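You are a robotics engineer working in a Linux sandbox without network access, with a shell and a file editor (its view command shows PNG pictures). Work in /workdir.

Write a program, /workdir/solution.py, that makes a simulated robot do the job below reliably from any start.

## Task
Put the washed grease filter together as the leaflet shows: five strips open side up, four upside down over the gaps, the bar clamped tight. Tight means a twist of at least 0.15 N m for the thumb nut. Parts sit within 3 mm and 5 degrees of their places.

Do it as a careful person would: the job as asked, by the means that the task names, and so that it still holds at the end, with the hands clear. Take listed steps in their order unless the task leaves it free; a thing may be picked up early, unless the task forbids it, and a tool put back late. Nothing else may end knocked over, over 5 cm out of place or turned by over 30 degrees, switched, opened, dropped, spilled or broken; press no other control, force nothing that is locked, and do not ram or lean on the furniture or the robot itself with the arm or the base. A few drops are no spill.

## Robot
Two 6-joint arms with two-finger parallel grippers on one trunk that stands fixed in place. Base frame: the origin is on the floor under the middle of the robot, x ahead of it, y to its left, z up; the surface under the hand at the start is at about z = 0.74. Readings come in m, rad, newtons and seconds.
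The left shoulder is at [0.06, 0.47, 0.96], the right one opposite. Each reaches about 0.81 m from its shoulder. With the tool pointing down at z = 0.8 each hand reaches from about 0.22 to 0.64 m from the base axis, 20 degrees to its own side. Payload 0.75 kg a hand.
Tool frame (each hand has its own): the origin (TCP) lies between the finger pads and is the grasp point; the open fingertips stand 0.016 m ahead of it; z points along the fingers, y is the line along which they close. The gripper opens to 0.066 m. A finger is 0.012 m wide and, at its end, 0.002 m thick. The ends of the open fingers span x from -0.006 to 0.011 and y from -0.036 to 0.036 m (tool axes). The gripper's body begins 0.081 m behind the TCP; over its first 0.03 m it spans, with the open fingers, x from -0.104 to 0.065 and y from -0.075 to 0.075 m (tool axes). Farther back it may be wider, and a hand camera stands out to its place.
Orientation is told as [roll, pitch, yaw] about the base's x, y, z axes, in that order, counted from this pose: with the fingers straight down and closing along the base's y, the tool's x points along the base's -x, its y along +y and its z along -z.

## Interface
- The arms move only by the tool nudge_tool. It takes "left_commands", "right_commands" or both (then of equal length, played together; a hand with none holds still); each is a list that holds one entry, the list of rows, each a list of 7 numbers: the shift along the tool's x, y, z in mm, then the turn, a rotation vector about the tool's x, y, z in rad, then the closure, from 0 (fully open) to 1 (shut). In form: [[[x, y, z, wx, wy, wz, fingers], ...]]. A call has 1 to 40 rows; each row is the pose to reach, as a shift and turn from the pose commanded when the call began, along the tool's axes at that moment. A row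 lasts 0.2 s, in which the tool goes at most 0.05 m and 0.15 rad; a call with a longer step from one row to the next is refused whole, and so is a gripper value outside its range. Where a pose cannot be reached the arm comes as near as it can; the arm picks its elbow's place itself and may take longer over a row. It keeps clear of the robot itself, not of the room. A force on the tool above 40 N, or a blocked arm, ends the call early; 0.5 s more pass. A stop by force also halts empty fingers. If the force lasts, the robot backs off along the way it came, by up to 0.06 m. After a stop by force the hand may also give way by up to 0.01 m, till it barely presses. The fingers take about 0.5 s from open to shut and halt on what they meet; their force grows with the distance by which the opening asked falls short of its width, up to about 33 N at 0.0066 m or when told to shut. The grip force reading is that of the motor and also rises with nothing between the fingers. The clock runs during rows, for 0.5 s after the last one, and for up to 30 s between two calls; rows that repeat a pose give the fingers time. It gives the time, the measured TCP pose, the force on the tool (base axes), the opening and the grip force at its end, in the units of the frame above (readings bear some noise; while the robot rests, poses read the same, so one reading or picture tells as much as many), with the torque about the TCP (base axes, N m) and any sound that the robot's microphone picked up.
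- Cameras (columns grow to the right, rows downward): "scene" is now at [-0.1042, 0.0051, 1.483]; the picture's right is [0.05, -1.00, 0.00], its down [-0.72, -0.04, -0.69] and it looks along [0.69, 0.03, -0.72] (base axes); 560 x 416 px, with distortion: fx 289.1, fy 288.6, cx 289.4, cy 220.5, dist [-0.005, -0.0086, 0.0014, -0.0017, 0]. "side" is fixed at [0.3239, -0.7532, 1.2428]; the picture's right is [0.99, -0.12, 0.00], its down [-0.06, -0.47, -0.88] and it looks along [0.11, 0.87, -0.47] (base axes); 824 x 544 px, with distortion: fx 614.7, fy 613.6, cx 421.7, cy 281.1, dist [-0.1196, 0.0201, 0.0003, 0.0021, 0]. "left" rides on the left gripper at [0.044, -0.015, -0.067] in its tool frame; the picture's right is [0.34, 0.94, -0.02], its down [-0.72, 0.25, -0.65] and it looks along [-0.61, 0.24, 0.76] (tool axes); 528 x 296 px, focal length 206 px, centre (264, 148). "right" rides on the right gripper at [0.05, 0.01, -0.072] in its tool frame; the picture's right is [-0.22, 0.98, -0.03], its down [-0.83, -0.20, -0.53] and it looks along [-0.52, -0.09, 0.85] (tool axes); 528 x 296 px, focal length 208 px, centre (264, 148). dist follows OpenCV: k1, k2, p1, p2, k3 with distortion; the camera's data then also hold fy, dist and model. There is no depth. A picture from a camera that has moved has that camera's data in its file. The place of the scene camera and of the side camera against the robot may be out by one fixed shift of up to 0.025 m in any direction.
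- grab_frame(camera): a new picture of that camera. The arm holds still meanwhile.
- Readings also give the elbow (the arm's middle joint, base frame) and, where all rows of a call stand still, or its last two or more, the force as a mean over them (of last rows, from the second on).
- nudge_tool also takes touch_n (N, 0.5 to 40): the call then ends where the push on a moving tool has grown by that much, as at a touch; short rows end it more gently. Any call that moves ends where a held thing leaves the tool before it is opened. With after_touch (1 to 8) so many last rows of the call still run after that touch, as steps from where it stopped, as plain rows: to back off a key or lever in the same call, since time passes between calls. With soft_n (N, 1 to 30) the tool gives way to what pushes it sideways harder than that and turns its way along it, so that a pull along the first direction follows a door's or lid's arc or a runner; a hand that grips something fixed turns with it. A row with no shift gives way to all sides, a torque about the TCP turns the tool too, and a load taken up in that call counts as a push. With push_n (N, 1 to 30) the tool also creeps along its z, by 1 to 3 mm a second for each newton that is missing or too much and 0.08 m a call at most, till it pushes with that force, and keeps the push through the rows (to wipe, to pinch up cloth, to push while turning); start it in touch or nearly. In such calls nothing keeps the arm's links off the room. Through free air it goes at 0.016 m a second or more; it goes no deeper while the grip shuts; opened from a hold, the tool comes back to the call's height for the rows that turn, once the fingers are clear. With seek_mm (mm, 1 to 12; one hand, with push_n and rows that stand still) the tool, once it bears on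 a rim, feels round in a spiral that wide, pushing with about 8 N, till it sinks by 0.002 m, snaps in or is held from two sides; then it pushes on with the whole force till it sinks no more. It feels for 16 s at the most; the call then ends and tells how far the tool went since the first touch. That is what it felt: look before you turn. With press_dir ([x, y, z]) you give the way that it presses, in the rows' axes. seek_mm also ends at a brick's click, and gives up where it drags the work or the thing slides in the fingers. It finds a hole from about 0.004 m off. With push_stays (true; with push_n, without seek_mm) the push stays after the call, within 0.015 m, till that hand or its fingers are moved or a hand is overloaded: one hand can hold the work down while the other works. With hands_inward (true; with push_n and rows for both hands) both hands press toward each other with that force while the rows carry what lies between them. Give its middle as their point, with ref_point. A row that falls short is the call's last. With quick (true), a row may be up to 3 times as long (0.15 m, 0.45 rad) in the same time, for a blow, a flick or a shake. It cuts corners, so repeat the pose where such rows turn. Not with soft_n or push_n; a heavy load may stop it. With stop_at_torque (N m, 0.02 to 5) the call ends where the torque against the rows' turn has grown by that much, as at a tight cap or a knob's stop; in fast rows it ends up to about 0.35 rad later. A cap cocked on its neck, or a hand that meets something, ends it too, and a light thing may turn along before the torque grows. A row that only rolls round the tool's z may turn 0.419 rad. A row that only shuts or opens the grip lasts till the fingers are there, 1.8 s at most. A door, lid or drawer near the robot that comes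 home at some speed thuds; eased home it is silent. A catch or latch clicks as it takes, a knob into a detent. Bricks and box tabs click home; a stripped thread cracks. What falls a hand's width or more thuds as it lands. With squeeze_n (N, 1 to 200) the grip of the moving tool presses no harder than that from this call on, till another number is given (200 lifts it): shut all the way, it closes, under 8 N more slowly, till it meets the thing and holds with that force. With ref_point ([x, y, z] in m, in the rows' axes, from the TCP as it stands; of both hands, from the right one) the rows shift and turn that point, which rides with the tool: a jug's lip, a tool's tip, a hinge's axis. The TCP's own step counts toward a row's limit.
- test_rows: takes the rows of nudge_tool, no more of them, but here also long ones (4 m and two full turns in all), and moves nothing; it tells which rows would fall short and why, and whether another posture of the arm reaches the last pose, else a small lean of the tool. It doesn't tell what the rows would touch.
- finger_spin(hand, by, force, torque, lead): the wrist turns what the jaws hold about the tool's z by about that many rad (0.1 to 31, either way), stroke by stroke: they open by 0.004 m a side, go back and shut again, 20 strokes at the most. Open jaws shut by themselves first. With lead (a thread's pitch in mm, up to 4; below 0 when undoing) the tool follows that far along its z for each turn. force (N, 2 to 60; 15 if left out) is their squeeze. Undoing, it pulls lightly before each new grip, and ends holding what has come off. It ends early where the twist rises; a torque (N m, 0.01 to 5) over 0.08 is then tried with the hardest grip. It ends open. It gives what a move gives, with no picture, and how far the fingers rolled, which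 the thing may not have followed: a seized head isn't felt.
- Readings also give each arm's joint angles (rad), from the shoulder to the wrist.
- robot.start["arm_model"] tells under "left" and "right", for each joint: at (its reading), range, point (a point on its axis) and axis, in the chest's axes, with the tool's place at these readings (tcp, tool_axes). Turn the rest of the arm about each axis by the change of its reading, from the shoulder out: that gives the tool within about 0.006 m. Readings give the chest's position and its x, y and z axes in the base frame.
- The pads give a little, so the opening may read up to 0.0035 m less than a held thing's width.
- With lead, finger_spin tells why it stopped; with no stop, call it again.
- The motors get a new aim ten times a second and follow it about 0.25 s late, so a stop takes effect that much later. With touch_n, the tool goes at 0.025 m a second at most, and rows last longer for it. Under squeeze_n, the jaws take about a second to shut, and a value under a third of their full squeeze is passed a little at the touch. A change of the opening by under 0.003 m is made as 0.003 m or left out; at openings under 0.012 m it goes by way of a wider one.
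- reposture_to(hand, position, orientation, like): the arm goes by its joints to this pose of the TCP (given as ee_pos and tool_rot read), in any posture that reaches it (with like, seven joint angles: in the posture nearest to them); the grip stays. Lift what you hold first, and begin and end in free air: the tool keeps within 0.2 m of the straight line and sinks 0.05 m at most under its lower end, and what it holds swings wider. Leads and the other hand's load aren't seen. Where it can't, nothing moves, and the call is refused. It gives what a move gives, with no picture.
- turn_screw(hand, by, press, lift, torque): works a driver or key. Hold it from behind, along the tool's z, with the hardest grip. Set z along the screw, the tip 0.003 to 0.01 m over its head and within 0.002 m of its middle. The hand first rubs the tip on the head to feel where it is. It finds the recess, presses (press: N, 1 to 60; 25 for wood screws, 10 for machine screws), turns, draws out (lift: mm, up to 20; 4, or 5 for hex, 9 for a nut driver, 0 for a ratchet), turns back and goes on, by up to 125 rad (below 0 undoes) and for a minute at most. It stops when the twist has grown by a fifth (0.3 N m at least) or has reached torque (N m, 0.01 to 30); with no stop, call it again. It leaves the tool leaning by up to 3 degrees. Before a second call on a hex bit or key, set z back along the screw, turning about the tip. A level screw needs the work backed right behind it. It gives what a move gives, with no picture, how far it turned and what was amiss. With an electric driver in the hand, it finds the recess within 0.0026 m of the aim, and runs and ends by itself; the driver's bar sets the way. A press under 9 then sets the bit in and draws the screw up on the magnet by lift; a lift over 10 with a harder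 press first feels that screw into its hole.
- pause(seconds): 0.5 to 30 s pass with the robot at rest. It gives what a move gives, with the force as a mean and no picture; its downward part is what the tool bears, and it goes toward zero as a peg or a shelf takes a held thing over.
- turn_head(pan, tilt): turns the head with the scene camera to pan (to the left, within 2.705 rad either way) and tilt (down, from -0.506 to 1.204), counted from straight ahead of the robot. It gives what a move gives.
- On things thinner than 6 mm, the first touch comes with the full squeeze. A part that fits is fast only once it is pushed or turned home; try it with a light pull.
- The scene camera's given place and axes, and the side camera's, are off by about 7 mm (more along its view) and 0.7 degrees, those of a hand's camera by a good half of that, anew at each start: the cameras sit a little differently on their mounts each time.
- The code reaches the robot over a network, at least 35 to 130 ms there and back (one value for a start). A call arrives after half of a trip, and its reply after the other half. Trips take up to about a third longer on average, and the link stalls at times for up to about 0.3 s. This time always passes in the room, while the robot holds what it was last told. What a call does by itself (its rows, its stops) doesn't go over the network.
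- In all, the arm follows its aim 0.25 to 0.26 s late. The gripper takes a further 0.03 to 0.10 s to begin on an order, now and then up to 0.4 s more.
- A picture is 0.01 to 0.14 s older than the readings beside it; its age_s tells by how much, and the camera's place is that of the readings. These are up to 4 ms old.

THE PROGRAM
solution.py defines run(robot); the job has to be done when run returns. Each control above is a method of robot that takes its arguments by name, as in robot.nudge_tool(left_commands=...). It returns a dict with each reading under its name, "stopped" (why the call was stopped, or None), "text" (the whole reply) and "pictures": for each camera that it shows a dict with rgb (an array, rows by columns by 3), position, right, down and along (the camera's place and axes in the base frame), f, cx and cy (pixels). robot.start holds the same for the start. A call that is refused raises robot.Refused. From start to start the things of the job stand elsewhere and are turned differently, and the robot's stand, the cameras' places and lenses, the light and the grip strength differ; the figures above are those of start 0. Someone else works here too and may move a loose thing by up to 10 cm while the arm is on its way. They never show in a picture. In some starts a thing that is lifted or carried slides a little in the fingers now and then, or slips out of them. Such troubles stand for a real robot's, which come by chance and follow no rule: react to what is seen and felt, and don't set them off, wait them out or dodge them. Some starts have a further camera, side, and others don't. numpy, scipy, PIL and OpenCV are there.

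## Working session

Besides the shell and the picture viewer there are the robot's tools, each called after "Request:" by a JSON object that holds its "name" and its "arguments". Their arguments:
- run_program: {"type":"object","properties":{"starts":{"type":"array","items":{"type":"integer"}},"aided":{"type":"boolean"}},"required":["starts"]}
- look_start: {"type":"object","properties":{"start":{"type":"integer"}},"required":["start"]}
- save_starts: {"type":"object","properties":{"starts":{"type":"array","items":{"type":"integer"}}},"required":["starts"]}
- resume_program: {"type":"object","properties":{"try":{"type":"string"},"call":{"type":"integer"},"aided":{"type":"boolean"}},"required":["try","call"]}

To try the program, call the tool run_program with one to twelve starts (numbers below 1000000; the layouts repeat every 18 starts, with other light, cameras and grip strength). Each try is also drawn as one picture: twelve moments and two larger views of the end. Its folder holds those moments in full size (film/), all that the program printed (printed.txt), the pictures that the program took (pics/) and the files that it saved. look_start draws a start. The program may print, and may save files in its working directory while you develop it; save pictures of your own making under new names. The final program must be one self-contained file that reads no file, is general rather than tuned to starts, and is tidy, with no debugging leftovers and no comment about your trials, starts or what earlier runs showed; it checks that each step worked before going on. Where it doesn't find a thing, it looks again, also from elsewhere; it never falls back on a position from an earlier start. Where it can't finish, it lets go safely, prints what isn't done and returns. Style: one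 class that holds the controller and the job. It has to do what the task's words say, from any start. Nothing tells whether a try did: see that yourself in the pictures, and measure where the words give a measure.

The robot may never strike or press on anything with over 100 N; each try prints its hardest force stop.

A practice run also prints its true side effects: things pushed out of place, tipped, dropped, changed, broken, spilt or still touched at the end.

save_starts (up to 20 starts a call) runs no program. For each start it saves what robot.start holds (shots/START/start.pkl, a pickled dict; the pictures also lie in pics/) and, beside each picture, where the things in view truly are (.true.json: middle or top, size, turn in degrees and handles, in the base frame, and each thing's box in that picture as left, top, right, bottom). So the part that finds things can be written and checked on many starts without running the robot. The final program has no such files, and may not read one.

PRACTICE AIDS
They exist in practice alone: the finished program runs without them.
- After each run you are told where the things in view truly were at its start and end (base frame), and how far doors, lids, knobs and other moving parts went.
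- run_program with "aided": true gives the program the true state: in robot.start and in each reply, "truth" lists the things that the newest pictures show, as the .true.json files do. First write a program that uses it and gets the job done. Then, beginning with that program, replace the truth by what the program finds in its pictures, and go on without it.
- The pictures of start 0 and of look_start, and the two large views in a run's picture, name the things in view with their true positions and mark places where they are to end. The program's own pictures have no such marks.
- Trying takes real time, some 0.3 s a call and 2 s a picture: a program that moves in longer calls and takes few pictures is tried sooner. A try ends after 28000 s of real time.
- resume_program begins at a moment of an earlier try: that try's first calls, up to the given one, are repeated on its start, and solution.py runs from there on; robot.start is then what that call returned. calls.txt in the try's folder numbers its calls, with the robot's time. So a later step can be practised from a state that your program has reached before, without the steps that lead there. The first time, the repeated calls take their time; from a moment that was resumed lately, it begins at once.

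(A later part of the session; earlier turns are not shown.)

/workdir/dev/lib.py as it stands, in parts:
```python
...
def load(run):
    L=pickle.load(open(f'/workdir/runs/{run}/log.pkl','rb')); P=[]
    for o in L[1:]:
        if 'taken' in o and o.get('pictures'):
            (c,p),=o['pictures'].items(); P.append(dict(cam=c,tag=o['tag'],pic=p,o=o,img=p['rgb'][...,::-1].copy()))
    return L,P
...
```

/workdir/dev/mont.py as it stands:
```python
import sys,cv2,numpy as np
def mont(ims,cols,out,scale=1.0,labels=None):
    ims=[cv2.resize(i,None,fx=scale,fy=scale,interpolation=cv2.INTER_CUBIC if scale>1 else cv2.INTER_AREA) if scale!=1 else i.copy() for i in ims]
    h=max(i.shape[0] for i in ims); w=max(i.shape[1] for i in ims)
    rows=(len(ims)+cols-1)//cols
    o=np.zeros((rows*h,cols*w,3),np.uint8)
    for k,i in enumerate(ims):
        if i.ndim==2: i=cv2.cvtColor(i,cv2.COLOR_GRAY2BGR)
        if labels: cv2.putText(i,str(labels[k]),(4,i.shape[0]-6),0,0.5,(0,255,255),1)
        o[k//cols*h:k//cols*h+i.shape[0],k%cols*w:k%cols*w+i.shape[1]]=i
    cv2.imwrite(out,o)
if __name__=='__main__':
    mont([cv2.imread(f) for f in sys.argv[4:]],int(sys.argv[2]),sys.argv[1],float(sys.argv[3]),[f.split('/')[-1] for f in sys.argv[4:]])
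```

```bash
cd /workdir && cat src/c_job.py src/d_motion.py
```

```text
class Setback(Exception):
    """A step did not work out; the job looks again and goes on from what it finds."""


class FilterAssembly:
    def __init__(self, robot):
        self.robot, self.reading = robot, robot.start
        self.arms = {}
        for hand in HANDS:
            read_pose = self.read_pose(hand)
            mount = inverse(read_pose) @ view_of(robot.start["pictures"][hand]).pose
            self.arms[hand] = Record(chain=chain_of(robot.start, hand), told_mount=mount, mount=mount,
                                     offsets=np.zeros(6), command=read_pose, closure=0.0,
                                     bias=np.zeros(6), lead=np.zeros(6), fingers=None,
                                     part=None, grasp=None, hold=None)
        self.size = self.level = self.frame = self.board = self.kinds = None
        self.parts, self.seats = [], []

    # ------------------------------------------------------------ readings

    def read_pose(self, hand):
        rotation = Rotation.from_euler("xyz", self.reading[f"{hand}_tool_rot"]).as_matrix()
        return rigid(rotation, self.reading[f"{hand}_ee_pos"]) @ DOWN

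    def angles(self, hand, pose=None):
        near = np.array(self.reading[f"{hand}_joint angles"])[JOINTS]
        return backward(self.arms[hand].chain, self.read_pose(hand) if pose is None else pose, near)

    def tool(self, hand):
        """Where the tool truly is."""
        arm = self.arms[hand]
        return forward(arm.chain, self.angles(hand) + arm.offsets)

    def gap(self, hand):
        return self.reading[f"{hand}_finger_gap"]

    def look(self, hand):
        """A new picture of a hand's camera, with the hands blanked out."""
        arm = self.arms[hand]
        view = view_of(self.robot.grab_frame(camera=hand)["pictures"][hand])
        view.hand, view.angles = hand, self.angles(hand, view.pose @ inverse(arm.told_mount))
        view.tool = forward(arm.chain, view.angles + arm.offsets)
        view.pose = view.tool @ arm.mount
        blank_out(view, [apply(view.tool, hull) for hull in finger_hulls(self.gap(hand))])
        blank_out(view, [apply(self.tool(OTHER[hand]), hull)
                         for hull in finger_hulls(self.gap(OTHER[hand])) + body_hulls()])
        return view

    # ------------------------------------------------------------ calibration

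    def calibrate_fingers(self, hand):
        arm, view = self.arms[hand], self.look(hand)
        view.pose, view.free[:] = arm.told_mount, 1
        fit = fit_fingers(view, self.gap(hand))
        if fit.score < 0.55:
            raise Setback(f"the {hand} camera doesn't show its fingers clearly")
        arm.mount = arm.fingers = inverse(fit.pose) @ arm.told_mount

    def spot_frame(self, view, level, sizes):
        """The best fit of the frame anywhere in one view, and its size."""
        plan = plan_view([view], ((0.15, 0.8), (-0.45, 0.55)), level + FRAME.top, 0.003)
        fits = [(search([view], frame_shape(size), shift(z=level) @ pose,
                        spread(0.01, 0.008, 0.01, 0.03), draws=500), size)
                for size in sizes for pose in rectangles(plan, size * FRAME.x, size * FRAME.y, 8)]
        return max(fits, key=lambda entry: entry[0].score * (entry[0].count > 90))

    def adjust(self, views, guess):
        """Fits joint offsets, camera mounts and the frame to its sightings; gives each view the
        spread within which it should show the frame."""
        scales = np.r_[np.tile(np.r_[0.02, 0.02, 0.02, 0.05, 0.04, 0.05, [0.0005] * 3, [0.005] * 3], 2),
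                       0.02, 0.02, 0.015, 0.02, 0.03]

        def assume(values):
            values = values * scales
            for arm, own in zip(self.arms.values(), values[:24].reshape(2, 12)):
                arm.offsets = own[:6]
                arm.mount = shift(*TIP) @ from_vector(own[6:]) @ shift(*-TIP) @ arm.fingers
            self.frame.pose = guess.pose @ shift(*values[24:27]) @ turn(z=values[27])
            self.size = guess.size + values[28]
            for view in views:
                arm = self.arms[view.hand]
                view.pose = forward(arm.chain, view.angles + arm.offsets) @ arm.mount
            poses = np.array([inverse(view.pose) @ self.frame.pose for view in views])
            poses[:, :3, 3] /= self.size
            return poses

        def misfits(values):
            rows = [values]
            for view, pose in zip(views, assume(values)):
                if view.sighting:
                    miss = view.sighting.weight @ to_vector(inverse(view.sighting.pose) @ pose)
                    view.misfit = norm(miss)
                    rows.append(miss * np.sqrt(np.log1p(miss @ miss / 16) * 16 / (miss @ miss)))
            return np.concatenate(rows)

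        result = least_squares(misfits, guess.values, ftol=1e-3, max_nfev=12)
        guess.values = result.x
        root = np.linalg.cholesky(np.linalg.inv(result.jac.T @ result.jac))
        varied = np.array([assume(result.x + 0.1 * column) for column in root.T])
        for k, (view, pose) in enumerate(zip(views, assume(result.x))):
            moves = 10 * np.array([to_vector(inverse(pose) @ other) for other in varied[:, k]]).T
            moves = np.c_[moves, 1.5 * self.play(view, self.frame.pose)]
            view.root = np.linalg.cholesky(moves @ moves.T)
        self.frame.shape = frame_shape(self.size)

    def play(self, view, pose):
        """How far what calibration leaves over may shift a pose seen in this view."""
        wrist = view.pose @ inverse(self.arms[view.hand].mount) @ shift(z=-WRIST)
        return adjoint(inverse(pose) @ wrist) @ spread(0.0004, 0.0004, 0.002, 0.003)

    def sight_frame(self, view, draws):
        fit = search([view], self.frame.shape, self.frame.pose, view.root, draws=draws)
        view.sighting, view.score = None, fit.score * (fit.count > 100)
        if view.score > 0.6:
            play = self.play(view, fit.pose)
            covariance = np.linalg.inv(fit.information + np.eye(6)) + play @ play.T
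            pose = inverse(view.pose) @ fit.pose
            pose[:3, 3] /= self.size
            view.sighting = Record(pose=pose, weight=np.linalg.inv(np.linalg.cholesky(covariance)))

    def calibrate(self, views):
        guess = Record(pose=self.frame.pose, size=self.size, values=np.zeros(29))
        for view in views:
            view.sighting = None
        for trusted, draws in ((1, 5000), (4, 2000), (None, 600), (None, 100)):
            self.adjust(views, guess)
            for view in views:
                self.sight_frame(view, draws)
            if draws == 5000: DEBUG(np.array([view.score for view in views]))  #D
            for hand in HANDS if trusted else ():
                own = sorted((view for view in views if view.hand == hand), key=lambda v: -v.score)
                for view in own[trusted:]:
                    view.sighting = None
        self.adjust(views, guess)
        for hand in HANDS:
            if sum(view.hand == hand and view.misfit < 6 for view in views if view.sighting) < 6:
                raise Setback(f"the {hand} camera's sightings of the frame don't agree")
        DEBUG('misfit', np.array([v.misfit if v.sighting else -1 for v in views]).round(1), 'size', self.size)  #D

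    # ------------------------------------------------------------ moving

    def send(self, hand, aims, **options):
        """Commands these poses, one a row."""
        arm = self.arms[hand]
        for first in range(0, len(aims), 20):
            rows = [[*(to_vector(inverse(arm.command) @ aim) * np.repeat([1000, 1], 3)).tolist(),
                     arm.closure] for aim in aims[first:first + 20]]
            self.reading = self.robot.nudge_tool(**{f"{hand}_commands": [rows]}, **options)
            arm.command = aims[first + len(rows) - 1]
            if "short" in self.reading["text"]: DEBUG('SHORT', [l for l in self.reading["text"].split('\n') if 'short' in l])  #D
            if self.reading["stopped"]:
                arm.command = self.read_pose(hand)
                raise Setback(f"the {hand} arm was stopped: {self.reading['stopped']}")

    def reposture(self, hand, pose):
        """Goes by the joints, after which the commanded pose is known for certain."""
        orientation = Rotation.from_matrix((pose @ DOWN)[:3, :3]).as_euler("xyz")
        self.reading = self.robot.reposture_to(hand=hand, position=pose[:3, 3].tolist(),
                                               orientation=orientation.tolist(),
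                                               like=list(self.reading[f"{hand}_joint angles"]))
        self.arms[hand].command, self.arms[hand].bias = pose, np.zeros(6)

    def set_gap(self, hand, gap):
        arm = self.arms[hand]
        arm.closure = float(1 - gap / OPEN)
        self.send(hand, [arm.command] * 2)

    def aims(self, hand, way, leads, step=0.035):
        """The poses to command for these true joint angles, each reached from a given side."""
        arm = self.arms[hand]
        aims = [arm.command]
        for angles, arm.lead in zip(way, leads):
            sag, trail = give(arm.chain, angles)
            start = aims[-1]
            aim = forward(arm.chain, angles - arm.offsets - arm.bias - sag + arm.lead * trail)
            move = to_vector(inverse(start) @ aim)
            count = int(max(norm(move[:3]) / step, norm(move[3:]) / 0.14)) + 1
            aims += [between(start, aim, (k + 1) / count) for k in range(count)]
        return aims[1:]

    def follow(self, hand, poses, step=0.035, **options):
        """Leads the tool through true poses, making up for the joints' sag and friction."""
        arm = self.arms[hand]
        way, leads = [self.angles(hand) + arm.offsets], [arm.lead]
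        for pose in poses:
            beyond = max(stretch(arm.chain, pose) - FULL_REACH, 0)
            inward = beyond * unit(arm.chain.points[1] - wrist_of(pose))
            angles = backward(arm.chain, shift(*inward) @ pose, way[-1]) - arm.offsets
            angles = np.clip(angles, *(arm.chain.limits + (0.03, -0.03)).T) + arm.offsets
            leads.append(np.clip(leads[-1] + (angles - way[-1]) / 0.003, -1, 1))
            way.append(angles)
        self.send(hand, self.aims(hand, way[1:], leads[1:], step), **options)

    def settle(self, hand, pose, points=(TIP,), within=0.0012, tries=5):
        """Brings points of the tool over their places. Every joint comes in from the side that a
        way down goes on from, so that friction acts alike each time."""
        arm = self.arms[hand]
        angles = backward(arm.chain, pose, self.angles(hand))
        lead = np.where(backward(arm.chain, shift(z=-0.01) @ pose, angles) - angles > -0.001, 1, -1)
        back = angles - lead * (0.003, 0.006, 0.005, 0.005, 0.005, 0.005)
        for attempt in range(tries):
            self.send(hand, self.aims(hand, [back, back, angles], [-lead, -lead, lead]))
            miss = apply(self.tool(hand), points) - apply(pose, points)
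            if norm(miss * (1, 1, 0.4)).max() < within * (1 + attempt / tries):
                break
            arm.bias += (self.angles(hand) + arm.offsets - angles) / min(attempt + 1.4, 3)
        DEBUG('   settle', attempt + 1, (miss * 1000).ravel().round(1))  #D

    def posture(self, hand, pose, reach=REACH):
        arm = self.arms[hand]
        angles = posture(arm.chain, pose, reach)
        return angles if angles is not None and in_range(arm.chain, angles - arm.offsets, 0.1) else None

    def load_points(self, hand):
        """Points on a hand and on what it holds, in the tool's axes."""
        arm, points = self.arms[hand], hand_points(self.gap(hand))
        if arm.part is None:
            return points
        return np.r_[points, apply(arm.hold, corners(arm.part.shape.bounds))]

    def travel(self, hand, goal):
        """Goes up, across and down to a pose, and keeps what the hand holds level on the way."""
        arm, start, points = self.arms[hand], self.tool(hand), self.load_points(hand)
        angles = posture(arm.chain, goal, FULL_REACH + 0.004, 0.03)
        if angles is None:
            raise Setback(f"the {hand} arm can't reach where it should go")
        change = angles - self.angles(hand)
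        whole = goal @ inverse(start)
        swing = np.arctan2(whole[1, 0] - whole[0, 1], whole[0, 0] + whole[1, 1])
        swing += 2 * np.pi * np.rint((change[5] - change[0] - swing) / (2 * np.pi))
        lean = to_vector(turn(z=-swing) @ whole)[3:]
        floor = max(apply(part.pose, corners(part.shape.bounds))[:, 2].max()
                    for part in self.things(arm.part)) + (0.012 if self.seats else 0.05)
        count = int(max(norm((goal - start)[:3, 3]) / 0.028, np.hypot(swing, norm(lean)) / 0.12)) + 2
        way = []
        for share in np.linspace(0, 1, count):
            pose = turn(z=share * swing) @ turn(*share * lean) @ start
            pose[:3, 3] = start[:3, 3] + share * (goal - start)[:3, 3]
            pose[2, 3] += max(floor - apply(pose, points)[:, 2].min(), 0)
            pose[2, 3] += max(-self.leaflet_clearance(apply(pose, points)), 0)
            way.append(pose)
        self.follow(hand, line(start, way[0]) + way[1:] + line(way[-1], goal))

    def vantage(self, hand, target, offset, yaw):
        """A tool pose from which the camera sees target, from about that offset."""
        arm = self.arms[hand]
        upright = turn(z=yaw) @ DOWN
        sight = (upright @ arm.mount)[:3, :3] @ unit(np.array([0, -0.35, 0.94]))
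        eye = np.array(target) + offset
        for _ in range(14):
            axis = np.cross(sight, unit(target - eye))
            pose = turn(*unit(axis) * np.arcsin(norm(axis))) @ upright
            pose[:3, 3] = eye - (pose @ arm.mount)[:3, 3]
            way = (wrist_of(pose) - arm.chain.points[1]) * (1, 1, 0)
            if norm(way) > 0.15 and way[0] > 0.09 and self.posture(hand, pose) is not None:
                return pose
            eye += 0.02 * unit(np.array([0.35, 0.3 * HANDS[hand], eye[2]]) - eye)
        return None

    def tour(self, hand, stations):
        """Takes a picture from each (target, offset, yaw) that the arm can get to."""
        poses = [pose for pose in (self.vantage(hand, *station) for station in stations)
                 if pose is not None]
        views = []
        while poses:
            here = inverse(self.tool(hand))
            poses.sort(key=lambda pose: -norm(to_vector(here @ pose) * (4, 4, 4, 1, 1, 1)))
            self.travel(hand, poses.pop())
            views.append(self.look(hand))
        return views

    def park(self, hand):
        pose = shift(0.26, 0.55 * HANDS[hand], 1.05) @ DOWN
        if norm((self.tool(hand) - pose)[:3, 3]) > 0.05:
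            self.travel(hand, pose)

    def watch(self, hand, target, clear_of):
        """Puts a hand where its camera sees target, well to its own side of some places."""
        side = HANDS[hand]
        away = max(0.29, *(0.27 + side * (place[1] - target[1]) for place in clear_of))
        pose = self.vantage(hand, target, (-0.06, side * away, 0.24), -side * 1.3)
        if pose is None:
            self.park(hand)
        elif norm((self.tool(hand) - pose)[:3, 3]) > 0.02:
            self.travel(hand, pose)
```

```bash
cd /workdir && cat src/e_find.py src/f_plan.py src/g_handle.py; cat dev/harness.py dev/mk.sh dev/e2.py
```

```text
    # ------------------------------------------------------------ finding things

    def things(self, *but):
        return [thing for thing in (self.frame, *self.parts) if all(thing is not b for b in but)]

    def loose(self, name=None):
        return [part for part in self.things(self.frame, *(seat.part for seat in self.seats))
                if name in (None, part.kind.name)]

    def seat_pose(self, seat):
        return self.frame.pose @ seat.pose

    def leaflet_clearance(self, points):
        """The height of points over the leaflet, which leans back from behind the board."""
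        if self.board is None:
            return 1.0
        local = apply(inverse(self.board.pose), points)
        behind = local[:, 1] * np.sign(self.board.pose[0, 1]) - self.board.shape.bounds[1, 1]
        return np.min(local[:, 2] + 0.012 - 1.2 * behind, initial=1.0,
                      where=(behind > 0) & (np.abs(local[:, 0]) < 0.27))

    def find_frame(self):
        """Finds the frame roughly, with the head's camera or else with a hand's."""
        sizes, level = ((self.size,), self.level) if self.seats else ((0.86, 0.92, 0.98, 1.04), 0.75)
        for pan, tilt, hand in ((0.1, 0.9, None), (-0.1, 1.0, None), (0, 0.9, "left"), (0, 0.9, "right")):
            self.reading = self.robot.turn_head(pan=pan, tilt=tilt)
            if hand:
                self.reposture(hand, self.vantage(hand, np.array([0.47, 0.05, level]), (-0.12, 0, 0.42), 0))
                view = self.look(hand)
                self.reposture(hand, shift(0.26, 0.55 * HANDS[hand], 1.05) @ DOWN)
            else:
                view = view_of(self.robot.grab_frame(camera="scene")["pictures"]["scene"])
            fit, size = self.spot_frame(view, level, sizes)
            if fit.score > 0.64:
                return shift(*fit.pose[:3, 3]) @ turn(z=heading(fit.pose) % np.pi), size
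        raise Setback("the filter's frame is nowhere to be seen")

    def get_ready(self):
        """Calibrates both arms on the frame and learns the size of the parts."""
        for hand, side in HANDS.items():
            self.reposture(hand, shift(0.36, 0.25 * side, 1.03) @ DOWN)
            self.calibrate_fingers(hand)
            self.reposture(hand, shift(0.26, 0.55 * side, 1.05) @ DOWN)
        pose, self.size = self.find_frame()
        self.frame, views = Record(pose=pose, shape=frame_shape(self.size)), []
        for hand, side in HANDS.items():
            views += self.tour(hand, [(pose[:3, 3] + (0, side * aside, 0.02), (x, side * y, z), side * yaw)
                                      for aside, x, y, z, yaw in CALIBRATION_VIEWS])
            self.park(hand)
        self.calibrate(views)
        self.level = self.frame.pose[2, 3]
        self.kinds, self.seats = kinds_of(self.size), seats_of(self.size)
        self.frame.kind = self.kinds["frame"]

    def track_frame(self, views, doubt=0.002):
        """Follows the frame to where the views show it, and squares each view with it."""
        frame, others = self.frame, self.things(self.frame)
        fit = search(views, frame.shape, frame.pose, spread(doubt, 0.0005, 0.002, 5 * doubt), others)
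        proof = support(views, frame.shape, fit.pose, others)
        DEBUG('   frame %.2f %.2f' % (fit.score, proof), fit.count, (to_vector(inverse(frame.pose) @ fit.pose) * 1000).round(1))  #D
        if proof < 0.5:
            raise Setback("the frame isn't where it was")
        self.move_frame_to(shift(*fit.pose[:2, 3], self.level) @ turn(z=heading(fit.pose)))

    def square(self, view):
        """Corrects a view's camera pose by the frame in it, and gives the correction."""
        frame = self.frame
        fit = refine([view], frame.shape, frame.pose, self.play(view, frame.pose), self.things(frame))
        correction = frame.pose @ inverse(fit.pose)
        view.pose = correction @ view.pose
        return correction

    def move_frame_to(self, pose):
        for seat in self.seats:
            if seat.part:
                seat.part.pose = pose @ inverse(self.frame.pose) @ seat.part.pose
        self.frame.pose = pose

    def find_board(self, views):
        plan, angle = plan_view(views, WORK_AREA, self.level, 0.003), heading(self.frame.pose)
        fits = []
        for size in np.arange(0.92, 1.09, 0.02):
            shape = board_shape(size)
            for pose in rectangles(plan, size * BOARD.x, size * BOARD.y, 1, (angle - 0.4, angle + 0.4)):
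                fit = refine(views, shape, shift(z=self.level) @ pose, spread(0.004, 0.0003, 0.001, 0.01))
                fits.append(Record(pose=fit.pose, shape=shape, proof=support(views, shape, fit.pose)))
        self.board = max(fits, key=lambda fit: fit.proof)

    def candidates(self, views, names, height):
        """Fits of these kinds of part wherever the views suggest one at about that height."""
        found, proposals = [], {}
        for name in names:
            kind = self.kinds[name]
            x, y, top = kind.shape.bounds[1].round(4)
            if (x, y) not in proposals:
                plan = plan_view(views, WORK_AREA, height + (0.003 if name == "bar" else 0.85 * top))
                proposals[x, y] = (dark_spots(plan, x, 25) if name == "nut"
                                   else rectangles(plan, x, y, 15 if name == "bar" else 70))
            root = (spread(0.004, 0.005, 0.2, 0.001) if name == "nut"
                    else np.diag([0.012, 0.005, 0.005, 0.08, 0.005 / x, 0.03]))
            for pose in proposals[x, y]:
                pose = shift(z=height) @ pose
                near = best_views(views, kind.shape, pose, 4)
                others = [thing for thing in self.things() if norm((thing.pose - pose)[:3, 3]) < 0.25]
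                pose = search(near, kind.shape, pose, root, others, 500).pose
                proof = support(near, kind.shape, pose, others)
                if len(kind.shape.dark):
                    proof *= min(0.4 + darkness(near, apply(pose, kind.shape.dark)), 1)
                found.append(Record(kind=kind, shape=kind.shape, pose=pose, proof=proof))
        return found

    def overlaps(self, part):
        """Whether a part would take up room that something else already has."""
        core = apply(part.pose, lattice(part.shape.solids[0] if part.kind.name == "bar" else
                                        part.shape.bounds + [[0.003], [-0.003]], 0.006))
        return any((distances(core, thing.pose, self.bulk(thing)) < 0).mean() > 0.1
                   for thing in self.things(part))

    def bulk(self, thing):
        return thing.shape.solids if thing.kind.name in ("frame", "bar") else thing.shape.bounds[None]

    def missing(self, name):
        return (sum(seat.name == name for seat in self.seats)
                - sum(part.kind.name == name for part in self.parts))

    def take_stock(self):
        """Looks the whole work place over and lists the loose parts anew."""
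        views = []
        for hand, side in HANDS.items():
            self.park(OTHER[hand])
            views += self.tour(hand, [(np.array([x, side * y, self.level]), (ahead, 0, 0.3), side * yaw)
                                      for x, y, ahead, yaw in SURVEY_VIEWS])
        self.parts = [seat.part for seat in self.seats if seat.part]
        self.track_frame(best_views(views, self.frame.shape, self.frame.pose, 4))
        if self.board is None:
            self.find_board(views)
        names = [name for name in self.kinds if self.missing(name) > 0]
        for part in sorted(self.candidates(views, names, self.level), key=lambda part: -part.proof):
            if part.proof > 0.55 and self.missing(part.kind.name) > 0 and not self.overlaps(part):
                self.parts.append(part)
        DEBUG('stock', *['%s %.2f %s' % (p.kind.name[0], p.proof, ERR(self, p)) for p in self.loose()], sep='\n   ')  #D

    # ------------------------------------------------------------ planning

    def reaches(self, hand, kind, poses):
        """For each of the poses, which of a part's grasps are within the arm's length."""
        poses = np.asarray(poses)
        wrists = kind.wrists @ poses[..., :3, :3].swapaxes(-1, -2) + poses[..., None, :3, 3]
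        return norm(wrists - self.arms[hand].chain.points[1]) < REACH

    def efforts(self, part, hand, goals, seat=None):
        """The cost of each grasp that reaches the part and a goal, by goal, turn and grasp."""
        kind = part.kind
        fine = self.reaches(hand, kind, part.pose) & self.reaches(
            hand, kind, np.asarray(goals)[..., None, :, :] @ np.array(kind.turns))
        if seat and seat.name == "nut":
            fine &= np.array([grasp.lean == 0 for grasp in kind.grasps])
        if seat and seat.name == "lower strip" and abs(seat.pose[0, 3]) > 1.5 * PITCH * self.size:
            inward = np.array([grasp.pose[1, 3] for grasp in kind.grasps]) * np.sign(seat.pose[0, 3])
            fine &= np.array([inward, -inward]) > 0.01
        return np.where(fine, kind.costs, np.inf)

    def crowding(self, part, pose, grasp):
        """A cost for how near other things are to a hand at this grasp; infinite if it can't be."""
        points = apply(pose @ grasp.pose, hand_points(grasp.opening))
        room = np.min([distances(points, thing.pose, self.bulk(thing)) for thing in self.things(part)]
                      + [distances(points, self.board.pose, self.board.shape.solids) + 0.002,
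                         points[:, 2] - self.level + BOARD.z], axis=0)
        if room[:12].min() < -0.001 or room.min() < -0.006 or self.leaflet_clearance(points) < 0:
            return np.inf
        return 800 * max(0.002 - room[:12].min(), 0) + 400 * max(0.001 - room.min(), 0)

    def plan_move(self, part, goal, seat=None, limit=np.inf):
        """The easiest way for one hand to bring a part to goal, if any costs less than limit."""
        costs, best, crowding = np.array([self.efforts(part, hand, goal, seat) for hand in HANDS]), None, {}
        for index in np.argsort(costs, axis=None, kind="stable"):
            side, turning, k = np.unravel_index(index, costs.shape)
            cost, hand, grasp = costs.flat[index], list(HANDS)[side], part.kind.grasps[k]
            if cost >= limit:
                break
            if k not in crowding:
                crowding[k] = self.crowding(part, part.pose, grasp)
            cost += crowding[k]
            if cost >= limit:
                continue
            end = goal @ part.kind.turns[turning]
            ends = [self.posture(hand, pose @ grasp.pose) for pose in (part.pose, end)]
            if ends[0] is not None and ends[1] is not None:
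                cost += 0.08 * abs(ends[0][5] - ends[1][5]) + 0.02 * abs(ends[1][5])
                if cost < limit:
                    best, limit = Record(part=part, hand=hand, grasp=grasp, goal=end, seat=seat,
                                         cost=cost), cost
        return best

    def plan_fitting(self, seats):
        """The easiest move of a loose part into one of these seats."""
        moves = []
        for part in self.loose(seats[0].name):
            for seat in seats:
                move = self.plan_move(part, self.seat_pose(seat), seat)
                if move:
                    moves.append(move)
        return min(moves, key=lambda move: move.cost, default=None)

    # ------------------------------------------------------------ handling

    def close_on(self, hand, part, grasp):
        """Looks at a part once more from just above, goes down round it and grips it."""
        arm = self.arms[hand]
        self.travel(hand, shift(z=0.04) @ part.pose @ grasp.pose)
        views, others = [self.look(hand)], self.things(part)
        fit = search(views, part.shape, part.pose, spread(0.002, 0.001, 0.02, 0.012), others)
        proof = support(views, part.shape, fit.pose, others)
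        DEBUG('   before %s' % ERR(self, part), 'proof %.2f' % proof, fit.count, ERR(self, Record(kind=part.kind, pose=fit.pose)))  #D
        if proof < 0.55:
            raise Setback(f"a {part.kind.name} isn't where it was")
        part.pose = fit.pose
        goal = part.pose @ grasp.pose
        above = part.pose @ shift(z=part.shape.bounds[1, 2] + 0.008 - apply(grasp.pose, TIP)[2]) @ grasp.pose
        arm.closure = 1 - grasp.opening / OPEN
        self.follow(hand, line(self.tool(hand), above))
        self.settle(hand, above)
        self.follow(hand, line(above, goal, 0.005))
        lag = (self.tool(hand) - goal)[2, 3]
        DEBUG('   down', ((self.tool(hand) - goal)[:3, 3] * 1000).round(1))  #D
        if lag > 0.004:
            raise Setback(f"the fingers didn't get down round a {part.kind.name}")
        self.set_gap(hand, 0)
        DEBUG('   gap %.1f of %.1f' % (self.gap(hand) * 1000, grasp.width * 1000), self.reading[hand + '_grasp_force'])  #D
        if not -0.005 < self.gap(hand) - grasp.width < 0.003:
            raise Setback(f"the fingers didn't close on a {part.kind.name}")
        arm.part, arm.grasp, arm.hold = part, grasp, inverse(self.tool(hand)) @ part.pose
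        arm.hold[1, 3] = inverse(grasp.pose)[1, 3]

    def let_go(self, hand):
        arm = self.arms[hand]
        arm.part.pose = self.tool(hand) @ arm.hold
        self.set_gap(hand, arm.grasp.opening - 0.001)
        arm.part = None
        self.follow(hand, line(self.tool(hand), shift(z=0.045) @ self.tool(hand), 0.005))
        self.set_gap(hand, OPEN)

    def check_hold(self, hand):
        """Sees how the part lies in the hand, and gives the error of the tool's pose."""
        arm, part = self.arms[hand], self.arms[hand].part
        part.pose = self.tool(hand) @ arm.hold
        views = [self.look(hand), self.look(OTHER[hand])]
        self.track_frame(views)
        correction, _ = [self.square(view) for view in views]
        tool = correction @ views[0].tool
        root = adjoint(inverse(arm.hold) @ shift(*TIP)) @ np.diag([0.002, 0.0007, 0.002, 0.03, 0.05, 0.01])
        fit = search(views, part.shape, tool @ arm.hold, root, [self.frame])
        proof = support(views, part.shape, fit.pose, [self.frame])
        DEBUG('   hold %.2f' % proof, fit.count, (to_vector(shift(*-TIP) @ inverse(tool) @ fit.pose @ inverse(arm.hold) @ shift(*TIP)) * 1000).round(1), 'corr', ((tool - views[0].tool)[:3, 3] * 1000).round(1), ERR(self, Record(kind=part.kind, pose=fit.pose)))  #D
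        if proof < 0.5:
            raise Setback(f"the {part.kind.name} isn't seen in the hand")
        part.pose, arm.hold = fit.pose, inverse(tool) @ fit.pose
        return correction

    def insert(self, hand, seat, goal):
        """Lowers the held part into its seat, and works it in if it catches."""
        arm = self.arms[hand]
        within = inverse(self.frame.pose) @ goal
        raised = shift(z=seat.depth + 0.005)
        self.travel(hand, shift(z=0.006) @ raised @ goal @ inverse(arm.hold))
        correction = self.check_hold(hand)
        goal = inverse(correction) @ self.frame.pose @ within
        tool = goal @ inverse(arm.hold)
        ends = apply(arm.hold, 0.8 * arm.part.shape.bounds * (1, 0, 0))
        self.settle(hand, raised @ tool, ends, 0.0007, 8)
        self.follow(hand, line(raised @ tool, shift(z=-0.002) @ tool, 0.004))
        miss = (self.tool(hand) @ arm.hold - goal)[:3, 3]
        DEBUG('   in', (miss * 1000).round(1), self.reading[hand + '_contact_force'])  #D

    def inspect(self, hand, seat, part):
        views, others = [self.look(hand), self.look(OTHER[hand])], self.things(part)
        self.track_frame(views)
        for view in views:
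            self.square(view)
        part.pose = search(views, part.shape, self.seat_pose(seat), spread(0.002, 0.002, 0.03, 0.015), others).pose
        proof = support(views, part.shape, part.pose, others)
        DEBUG('   seated %.2f' % proof, (to_vector(inverse(self.seat_pose(seat)) @ part.pose) * 1000).round(1), ERR(self, part))  #D
        seat.part = part

    def fit(self, move):
        hand, part, seat = move.hand, move.part, move.seat
        DEBUG('MOVE', part.kind.name, hand, 'cost %.1f lean %.2f' % (move.cost, move.grasp.lean), (apply(move.grasp.pose, TIP) * 1000).round(), 'seat %.0f' % (seat.pose[0, 3] * 1000), 'call', len(self.robot.log))  #D
        self.watch(OTHER[hand], move.goal[:3, 3] + (0, 0, 0.02), [part.pose[:3, 3], self.tool(hand)[:3, 3]])
        self.close_on(hand, part, move.grasp)
        self.insert(hand, seat, move.goal)
        self.let_go(hand)
        self.inspect(hand, seat, part)


# ======== dev harness
import pickle as _pk, time as _tm, traceback as _tb
np.set_printoptions(precision=2, suppress=True, linewidth=200)
DEBUG = print
class _Logged:
    def __init__(s, robot):
        s.r = robot; s.start = robot.start; s.Refused = robot.Refused; s.last = robot.start; s.tag = ''
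        s.log = [dict(robot.start, tag='start')]; s.truth = robot.start.get('truth'); s.job = None
    def __getattr__(s, name):
        def call(**kw):
            o = getattr(s.r, name)(**kw)
            if 't' in o: s.last = o
            if name == 'grab_frame' and o.get('truth') is not None: s.truth = o['truth']
            d = {k: v for k, v in s.last.items() if k not in ('pictures', 'arm_model')}; d.update(o); d.update(tag=s.tag, call=name, kw=kw)
            s.log.append(d); return o
        return call
def run(robot):
    r = _Logged(robot); t0 = _tm.time(); c0 = _tm.process_time()
    try:
        main(r)
    except BaseException:
        print(_tb.format_exc())
    _pk.dump(r.log, open('log.pkl', 'wb'))
    if r.job is not None: _pk.dump((r.job.arms, r.job.size, r.job.frame, r.job.level), open('cal.pkl', 'wb'))
    print('calls', len(r.log), 'pics', sum(d.get('call') == 'grab_frame' for d in r.log), 'real %.0f cpu %.0f robot %.0f' % (_tm.time() - t0, _tm.process_time() - c0, r.last['t']))
_NAMES = {'lower strip': 'baffle strip', 'upper strip': 'baffle strip', 'bar': 'clamp bar', 'nut': 'thumb nut', 'frame': 'filter frame'}
def ERR(J, p):
    """estimate minus truth, both relative to the frame, mm in base axes"""
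    tr = J.robot.truth
    if not tr: return ''
    f = [t for t in tr if t['name'] == 'filter frame']
    if f: J.robot.tf = f[0]
    f = J.robot.tf if hasattr(J.robot, 'tf') else J.robot.start['truth'][0]
    c = apply(p.pose, (0, 0, p.kind.shape.bounds[1, 2] / 2))
    T = [t for t in tr + J.robot.start['truth'] if t['name'] == _NAMES.get(p.kind.name, 'baffle strip' if 'strip' in p.kind.name else 'thumb nut')]
    t = min(T, key=lambda t: norm(c - t['centre']))
    e = c - J.frame.pose[:3, 3] - (t['centre'] - np.r_[f['centre'][:2], f['foot_top_z'][0]])
    return 'err %s tilt %.0f/%d' % ((e * 1000).round(1), np.degrees(np.arccos(min(1, p.pose[2, 2]))), t['tilt'])
#!/bin/bash
cat /workdir/src/*.py /workdir/dev/harness.py "$@" > /workdir/solution.py && python3 -m py_compile /workdir/solution.py && rm -rf /workdir/__pycache__
def main(r):
    J=r.job=FilterAssembly(r); J.get_ready(); J.take_stock()
    for name in ('lower strip','upper strip','bar'):
        while True:
            seats=[s for s in J.seats if s.name==name and not s.part]
            m=seats and J.plan_fitting(seats)
            if not m: break
            J.fit(m)
```

```bash
cd /workdir && dev/mk.sh dev/e2.py; cat dev/lib.py; python3 -c "
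import json
t=json.load(open('shots/0/pics/000_scene.true.json')) if __import__('os').path.exists('shots/0/pics/000_scene.true.json') else None
print(json.dumps(t)[:3000])"; ls shots/0 shots/0/pics
```

```text
import sys,time,pickle,glob,os
sys.path.insert(0,'/workdir/dev')
from mont import mont
exec(compile(''.join(open(f).read() for f in sorted(glob.glob('/workdir/src/*.py'))),'core','exec'))
np.set_printoptions(precision=2,suppress=True,linewidth=200)
cv2.setNumThreads(1)
def load(run):
    L=pickle.load(open(f'/workdir/runs/{run}/log.pkl','rb')); P=[]
    for o in L[1:]:
        if 'taken' in o and o.get('pictures'):
            (c,p),=o['pictures'].items(); P.append(dict(cam=c,tag=o['tag'],pic=p,o=o,img=p['rgb'][...,::-1].copy()))
    return L,P
def bgr(v):
    return np.uint8(255*cv2.cvtColor(v.lab/np.float32([1,1.5,1.5]),cv2.COLOR_Lab2BGR).clip(0,1))
COL=[(0,255,0),(255,255,0),(0,0,255),(255,0,255),(0,255,255),(255,128,0)]
def draw(v,items,sc=2,mask=True):
    im=cv2.resize(bgr(v),None,fx=sc,fy=sc,interpolation=cv2.INTER_CUBIC)
    if mask:
        cs,_=cv2.findContours(cv2.resize(v.free,im.shape[1::-1],interpolation=0),cv2.RETR_LIST,cv2.CHAIN_APPROX_NONE); cv2.drawContours(im,cs,-1,(200,80,80),1)
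    for k,p in enumerate(items):
        P=edge_samples(v,p.shape,p.pose,[o for o in items if o is not p],max(2.5,5/sc))[0]
        for u in (pixels_of(v,apply(p.pose,P))+0.5)*sc-0.5: cv2.circle(im,tuple(np.rint(u*16).astype(int)),8,COL[k%6],-1,cv2.LINE_AA,4)
    return im
def rd(o,h): return rigid(Rotation.from_euler('xyz',o[h+'_tool_rot']).as_matrix(),o[h+'_ee_pos'])@DOWN

import json
def shot(k):
    return pickle.load(open(f'/workdir/shots/{k}/start.pkl','rb')), json.load(open(f'/workdir/shots/{k}/pics/000_scene.true.json'))
DEBUG=print
class Fake:
    def __init__(s,L): s.start=L[0]
    def grab_frame(s,camera): return s.next
def replay(run):
    L,P=load(run); r=Fake(L); J=FilterAssembly(r)
    def look(p):
        J.reading=r.next=p['o']; return J.look(p['cam'])
    return L,P,J,r,look
def calibrated(k):
    L,P,J,r,look=replay(f'005_start{k}'); J.arms,J.size,J.frame,J.level=pickle.load(open(f'/workdir/dev/cal{k}.pkl','rb'))
    return L,P,J,r,look
def tpose(t):
    T=shift(*t['centre'])@turn(z=np.radians(t['yaw']))
    if t['name']=='baffle strip': return T@turn(z=np.pi/2)@turn(x=np.pi*(t['tilt']>90))
    if t['name'] in('clamp bar','filter frame','thumb nut'): T[2,3]=t['foot_top_z'][0]
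    return T
def crop(v,items,c,w,h,sc):
    im=draw(v,items,sc,False); u=np.int32(pixels_of(v,np.array(c))*sc); im=cv2.copyMakeBorder(im,h,h,w,w,0)
    return im[max(0,u[1]+h//2):u[1]+h+h//2,max(0,u[0]+w//2):u[0]+w+w//2]
def ba(G,make,free,items,root,its=10):
    """items: Record(v,size,pose,expected,others)"""
    for it in range(its):
        w=1.5 if it<3 else 0.8
        Hs=np.eye(len(free))*1e4; bs=np.zeros(len(free)); sc=[]
        sh0=make(1.0); shs=[]
        for k in free:
            setattr(G,k,getattr(G,k)+1e-5); shs.append((make(1.0).edges-sh0.edges)/1e-5); setattr(G,k,getattr(G,k)-1e-5)
        for e in items:
            sh=make(e.size); f=refine([e.v],sh,e.pose,root,e.others,expected=e.expected,widths=(w,)); e.pose=f.pose
            if f.count<8: continue
            sc.append(f.score)
            P,D=edge_samples(e.v,sh,e.pose,e.others,3); u,n=edge_normals(e.v,e.pose,P,D); off,st=edge_peaks(e.v,u,n,np.ceil(2.5*w+1))
            vo=st*np.exp(-.5*(off/w)**2); t=vo.sum(1); y=(vo*off).sum(1)/(t+1e-9); W=t/(t+.25)
            C=inverse(e.v.pose)@e.pose; S=apply(C,P); sl=n*e.v.focal/S[:,2:]; sl=np.c_[sl,-(sl*S[:,:2]).sum(1)/S[:,2]]@C[:3,:3]; Jc=np.c_[sl,np.cross(P,sl)]
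            A=sh.edges[:,0]; B=sh.edges[:,1]-A; tt=(((P[:,None]-A)*B).sum(2)/(B*B).sum(1)).clip(0,1); d=norm(A+tt[...,None]*B-P[:,None]); i=d.argmin(1); tt=tt[np.arange(len(P)),i][:,None]; W=W*(d.min(1)<1e-6)
            Gm=np.array([((s[i,0]*(1-tt)+s[i,1]*tt)*e.size*sl).sum(1) for s in shs]).T
            Ai=np.linalg.inv((Jc.T*W)@Jc+np.linalg.inv(root@root.T)); Bm=(Gm.T*W)@Jc
            Hs+=(Gm.T*W)@Gm-Bm@Ai@Bm.T; bs+=(Gm.T*W)@y-Bm@Ai@((Jc.T*W)@y)
        for k,x in zip(free,np.linalg.solve(Hs,bs)): setattr(G,k,getattr(G,k)+1.5*x)
        if it in(0,its//2,its-1): print(round(np.mean(sc),3),' '.join(f'{k}={getattr(G,k)*1000:.2f}' for k in free))
def commands(L,h):
    c=rd(L[0],h)
    for o in L:
        kw=o.get('kw',{})
        if o.get('call')=='reposture_to' and kw['hand']==h: c=rd({h+'_tool_rot':kw['orientation'],h+'_ee_pos':kw['position']},h)
        if h+'_commands' in kw and o['call']=='nudge_tool':
            c=c@from_vector(np.array(kw[h+'_commands'][0][-1][:6])/np.repeat([1000,1],3))
            if o['stopped']: c=rd(o,h)
        yield o,c
{"time_s": 0.0, "things": [{"name": "filter frame", "centre": [0.458, 0.046, 0.774], "size": [0.263, 0.164, 0.044], "yaw": -82.0, "tilt": 0, "foot_top_z": [0.752, 0.795], "box": [244, 223, 335, 273]}, {"name": "baffle strip", "centre": [0.463, 0.223, 0.76], "size": [0.029, 0.153, 0.015], "yaw": -84.0, "tilt": 0, "foot_top_z": [0.752, 0.767], "box": [224, 224, 239, 265]}, {"name": "baffle strip", "centre": [0.455, 0.276, 0.76], "size": [0.029, 0.153, 0.015], "yaw": 96.0, "tilt": 0, "foot_top_z": [0.752, 0.767], "box": [206, 225, 223, 266]}, {"name": "baffle strip", "centre": [0.466, 0.328, 0.76], "size": [0.029, 0.153, 0.015], "yaw": 89.0, "tilt": 0, "foot_top_z": [0.752, 0.767], "box": [187, 221, 211, 262]}, {"name": "baffle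 strip", "centre": [0.549, 0.415, 0.76], "size": [0.029, 0.153, 0.015], "yaw": -161.0, "tilt": 0, "foot_top_z": [0.752, 0.767], "box": [158, 213, 205, 229]}, {"name": "baffle strip", "centre": [0.473, 0.478, 0.757], "size": [0.029, 0.153, 0.015], "yaw": -27.0, "tilt": 7, "foot_top_z": [0.74, 0.774], "box": [136, 226, 176, 250]}, {"name": "baffle strip", "centre": [0.452, -0.143, 0.76], "size": [0.029, 0.153, 0.015], "yaw": 91.0, "tilt": 180, "foot_top_z": [0.752, 0.767], "box": [342, 232, 356, 276]}, {"name": "baffle strip", "centre": [0.451, -0.199, 0.76], "size": [0.029, 0.153, 0.015], "yaw": 93.0, "tilt": 180, "foot_top_z": [0.752, 0.767], "box": [359, 234, 376, 276]}, {"name": "baffle strip", "centre": [0.453, -0.247, 0.76], "size": [0.029, 0.153, 0.015], "yaw": 91.0, "tilt": 180, "foot_top_z": [0.752, 0.767], "box": [374, 234, 392, 277]}, {"name": "baffle strip", "centre": [0.463, -0.304, 0.76], "size": [0.029, 0.153, 0.015], "yaw": 100.0, "tilt": 180, "foot_top_z": [0.752, 0.767], "box": [387, 233, 415, 275]}, {"name": "clamp bar", "centre": [0.34, 0.198, 0.764], "size": [0.262, 0.021, 0.025], "yaw": 80.0, "tilt": 0, "foot_top_z": [0.752, 0.777], "box": [189, 266, 277, 291]}, {"name": "thumb nut", "centre": [0.305, 0.308, 0.76], "size": [0.024, 0.023, 0.015], "yaw": 159.0, "tilt": 0, "foot_top_z": [0.752, 0.767], "box": [186, 280, 196, 290]}, {"name": "thumb nut", "centre": [0.289, -0.217, 0.76], "size": [0.024, 0.023, 0.015], "yaw": 142.0, "tilt": 0, "foot_top_z": [0.752, 0.767], "box": [376, 297, 386, 307]}, {"name": "filter parts board", "centre": [0.43, 0.05, 0.746], "size": [0.814, 0.315, 0.012], "yaw": -91.0, "tilt": 0, "foot_top_z": [0.74, 0.752], "box": [136, 213, 433, 317]}, {"name": "leaflet", "centre": [0.741, 0.104, 0.873], "size": [0.42, 0.193, 0.265],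 "yaw": -82.0, "tilt": 0, "foot_top_z": [0.74, 1.006], "box": [212, 120, 337, 212]}]}
shots/0:
pics
start.pkl

shots/0/pics:
000_left.json
000_left.png
000_left.true.json
000_right.json
000_right.png
000_right.true.json
000_scene.json
000_scene.png
000_scene.true.json
000_side.json
000_side.png
000_side.true.json
```

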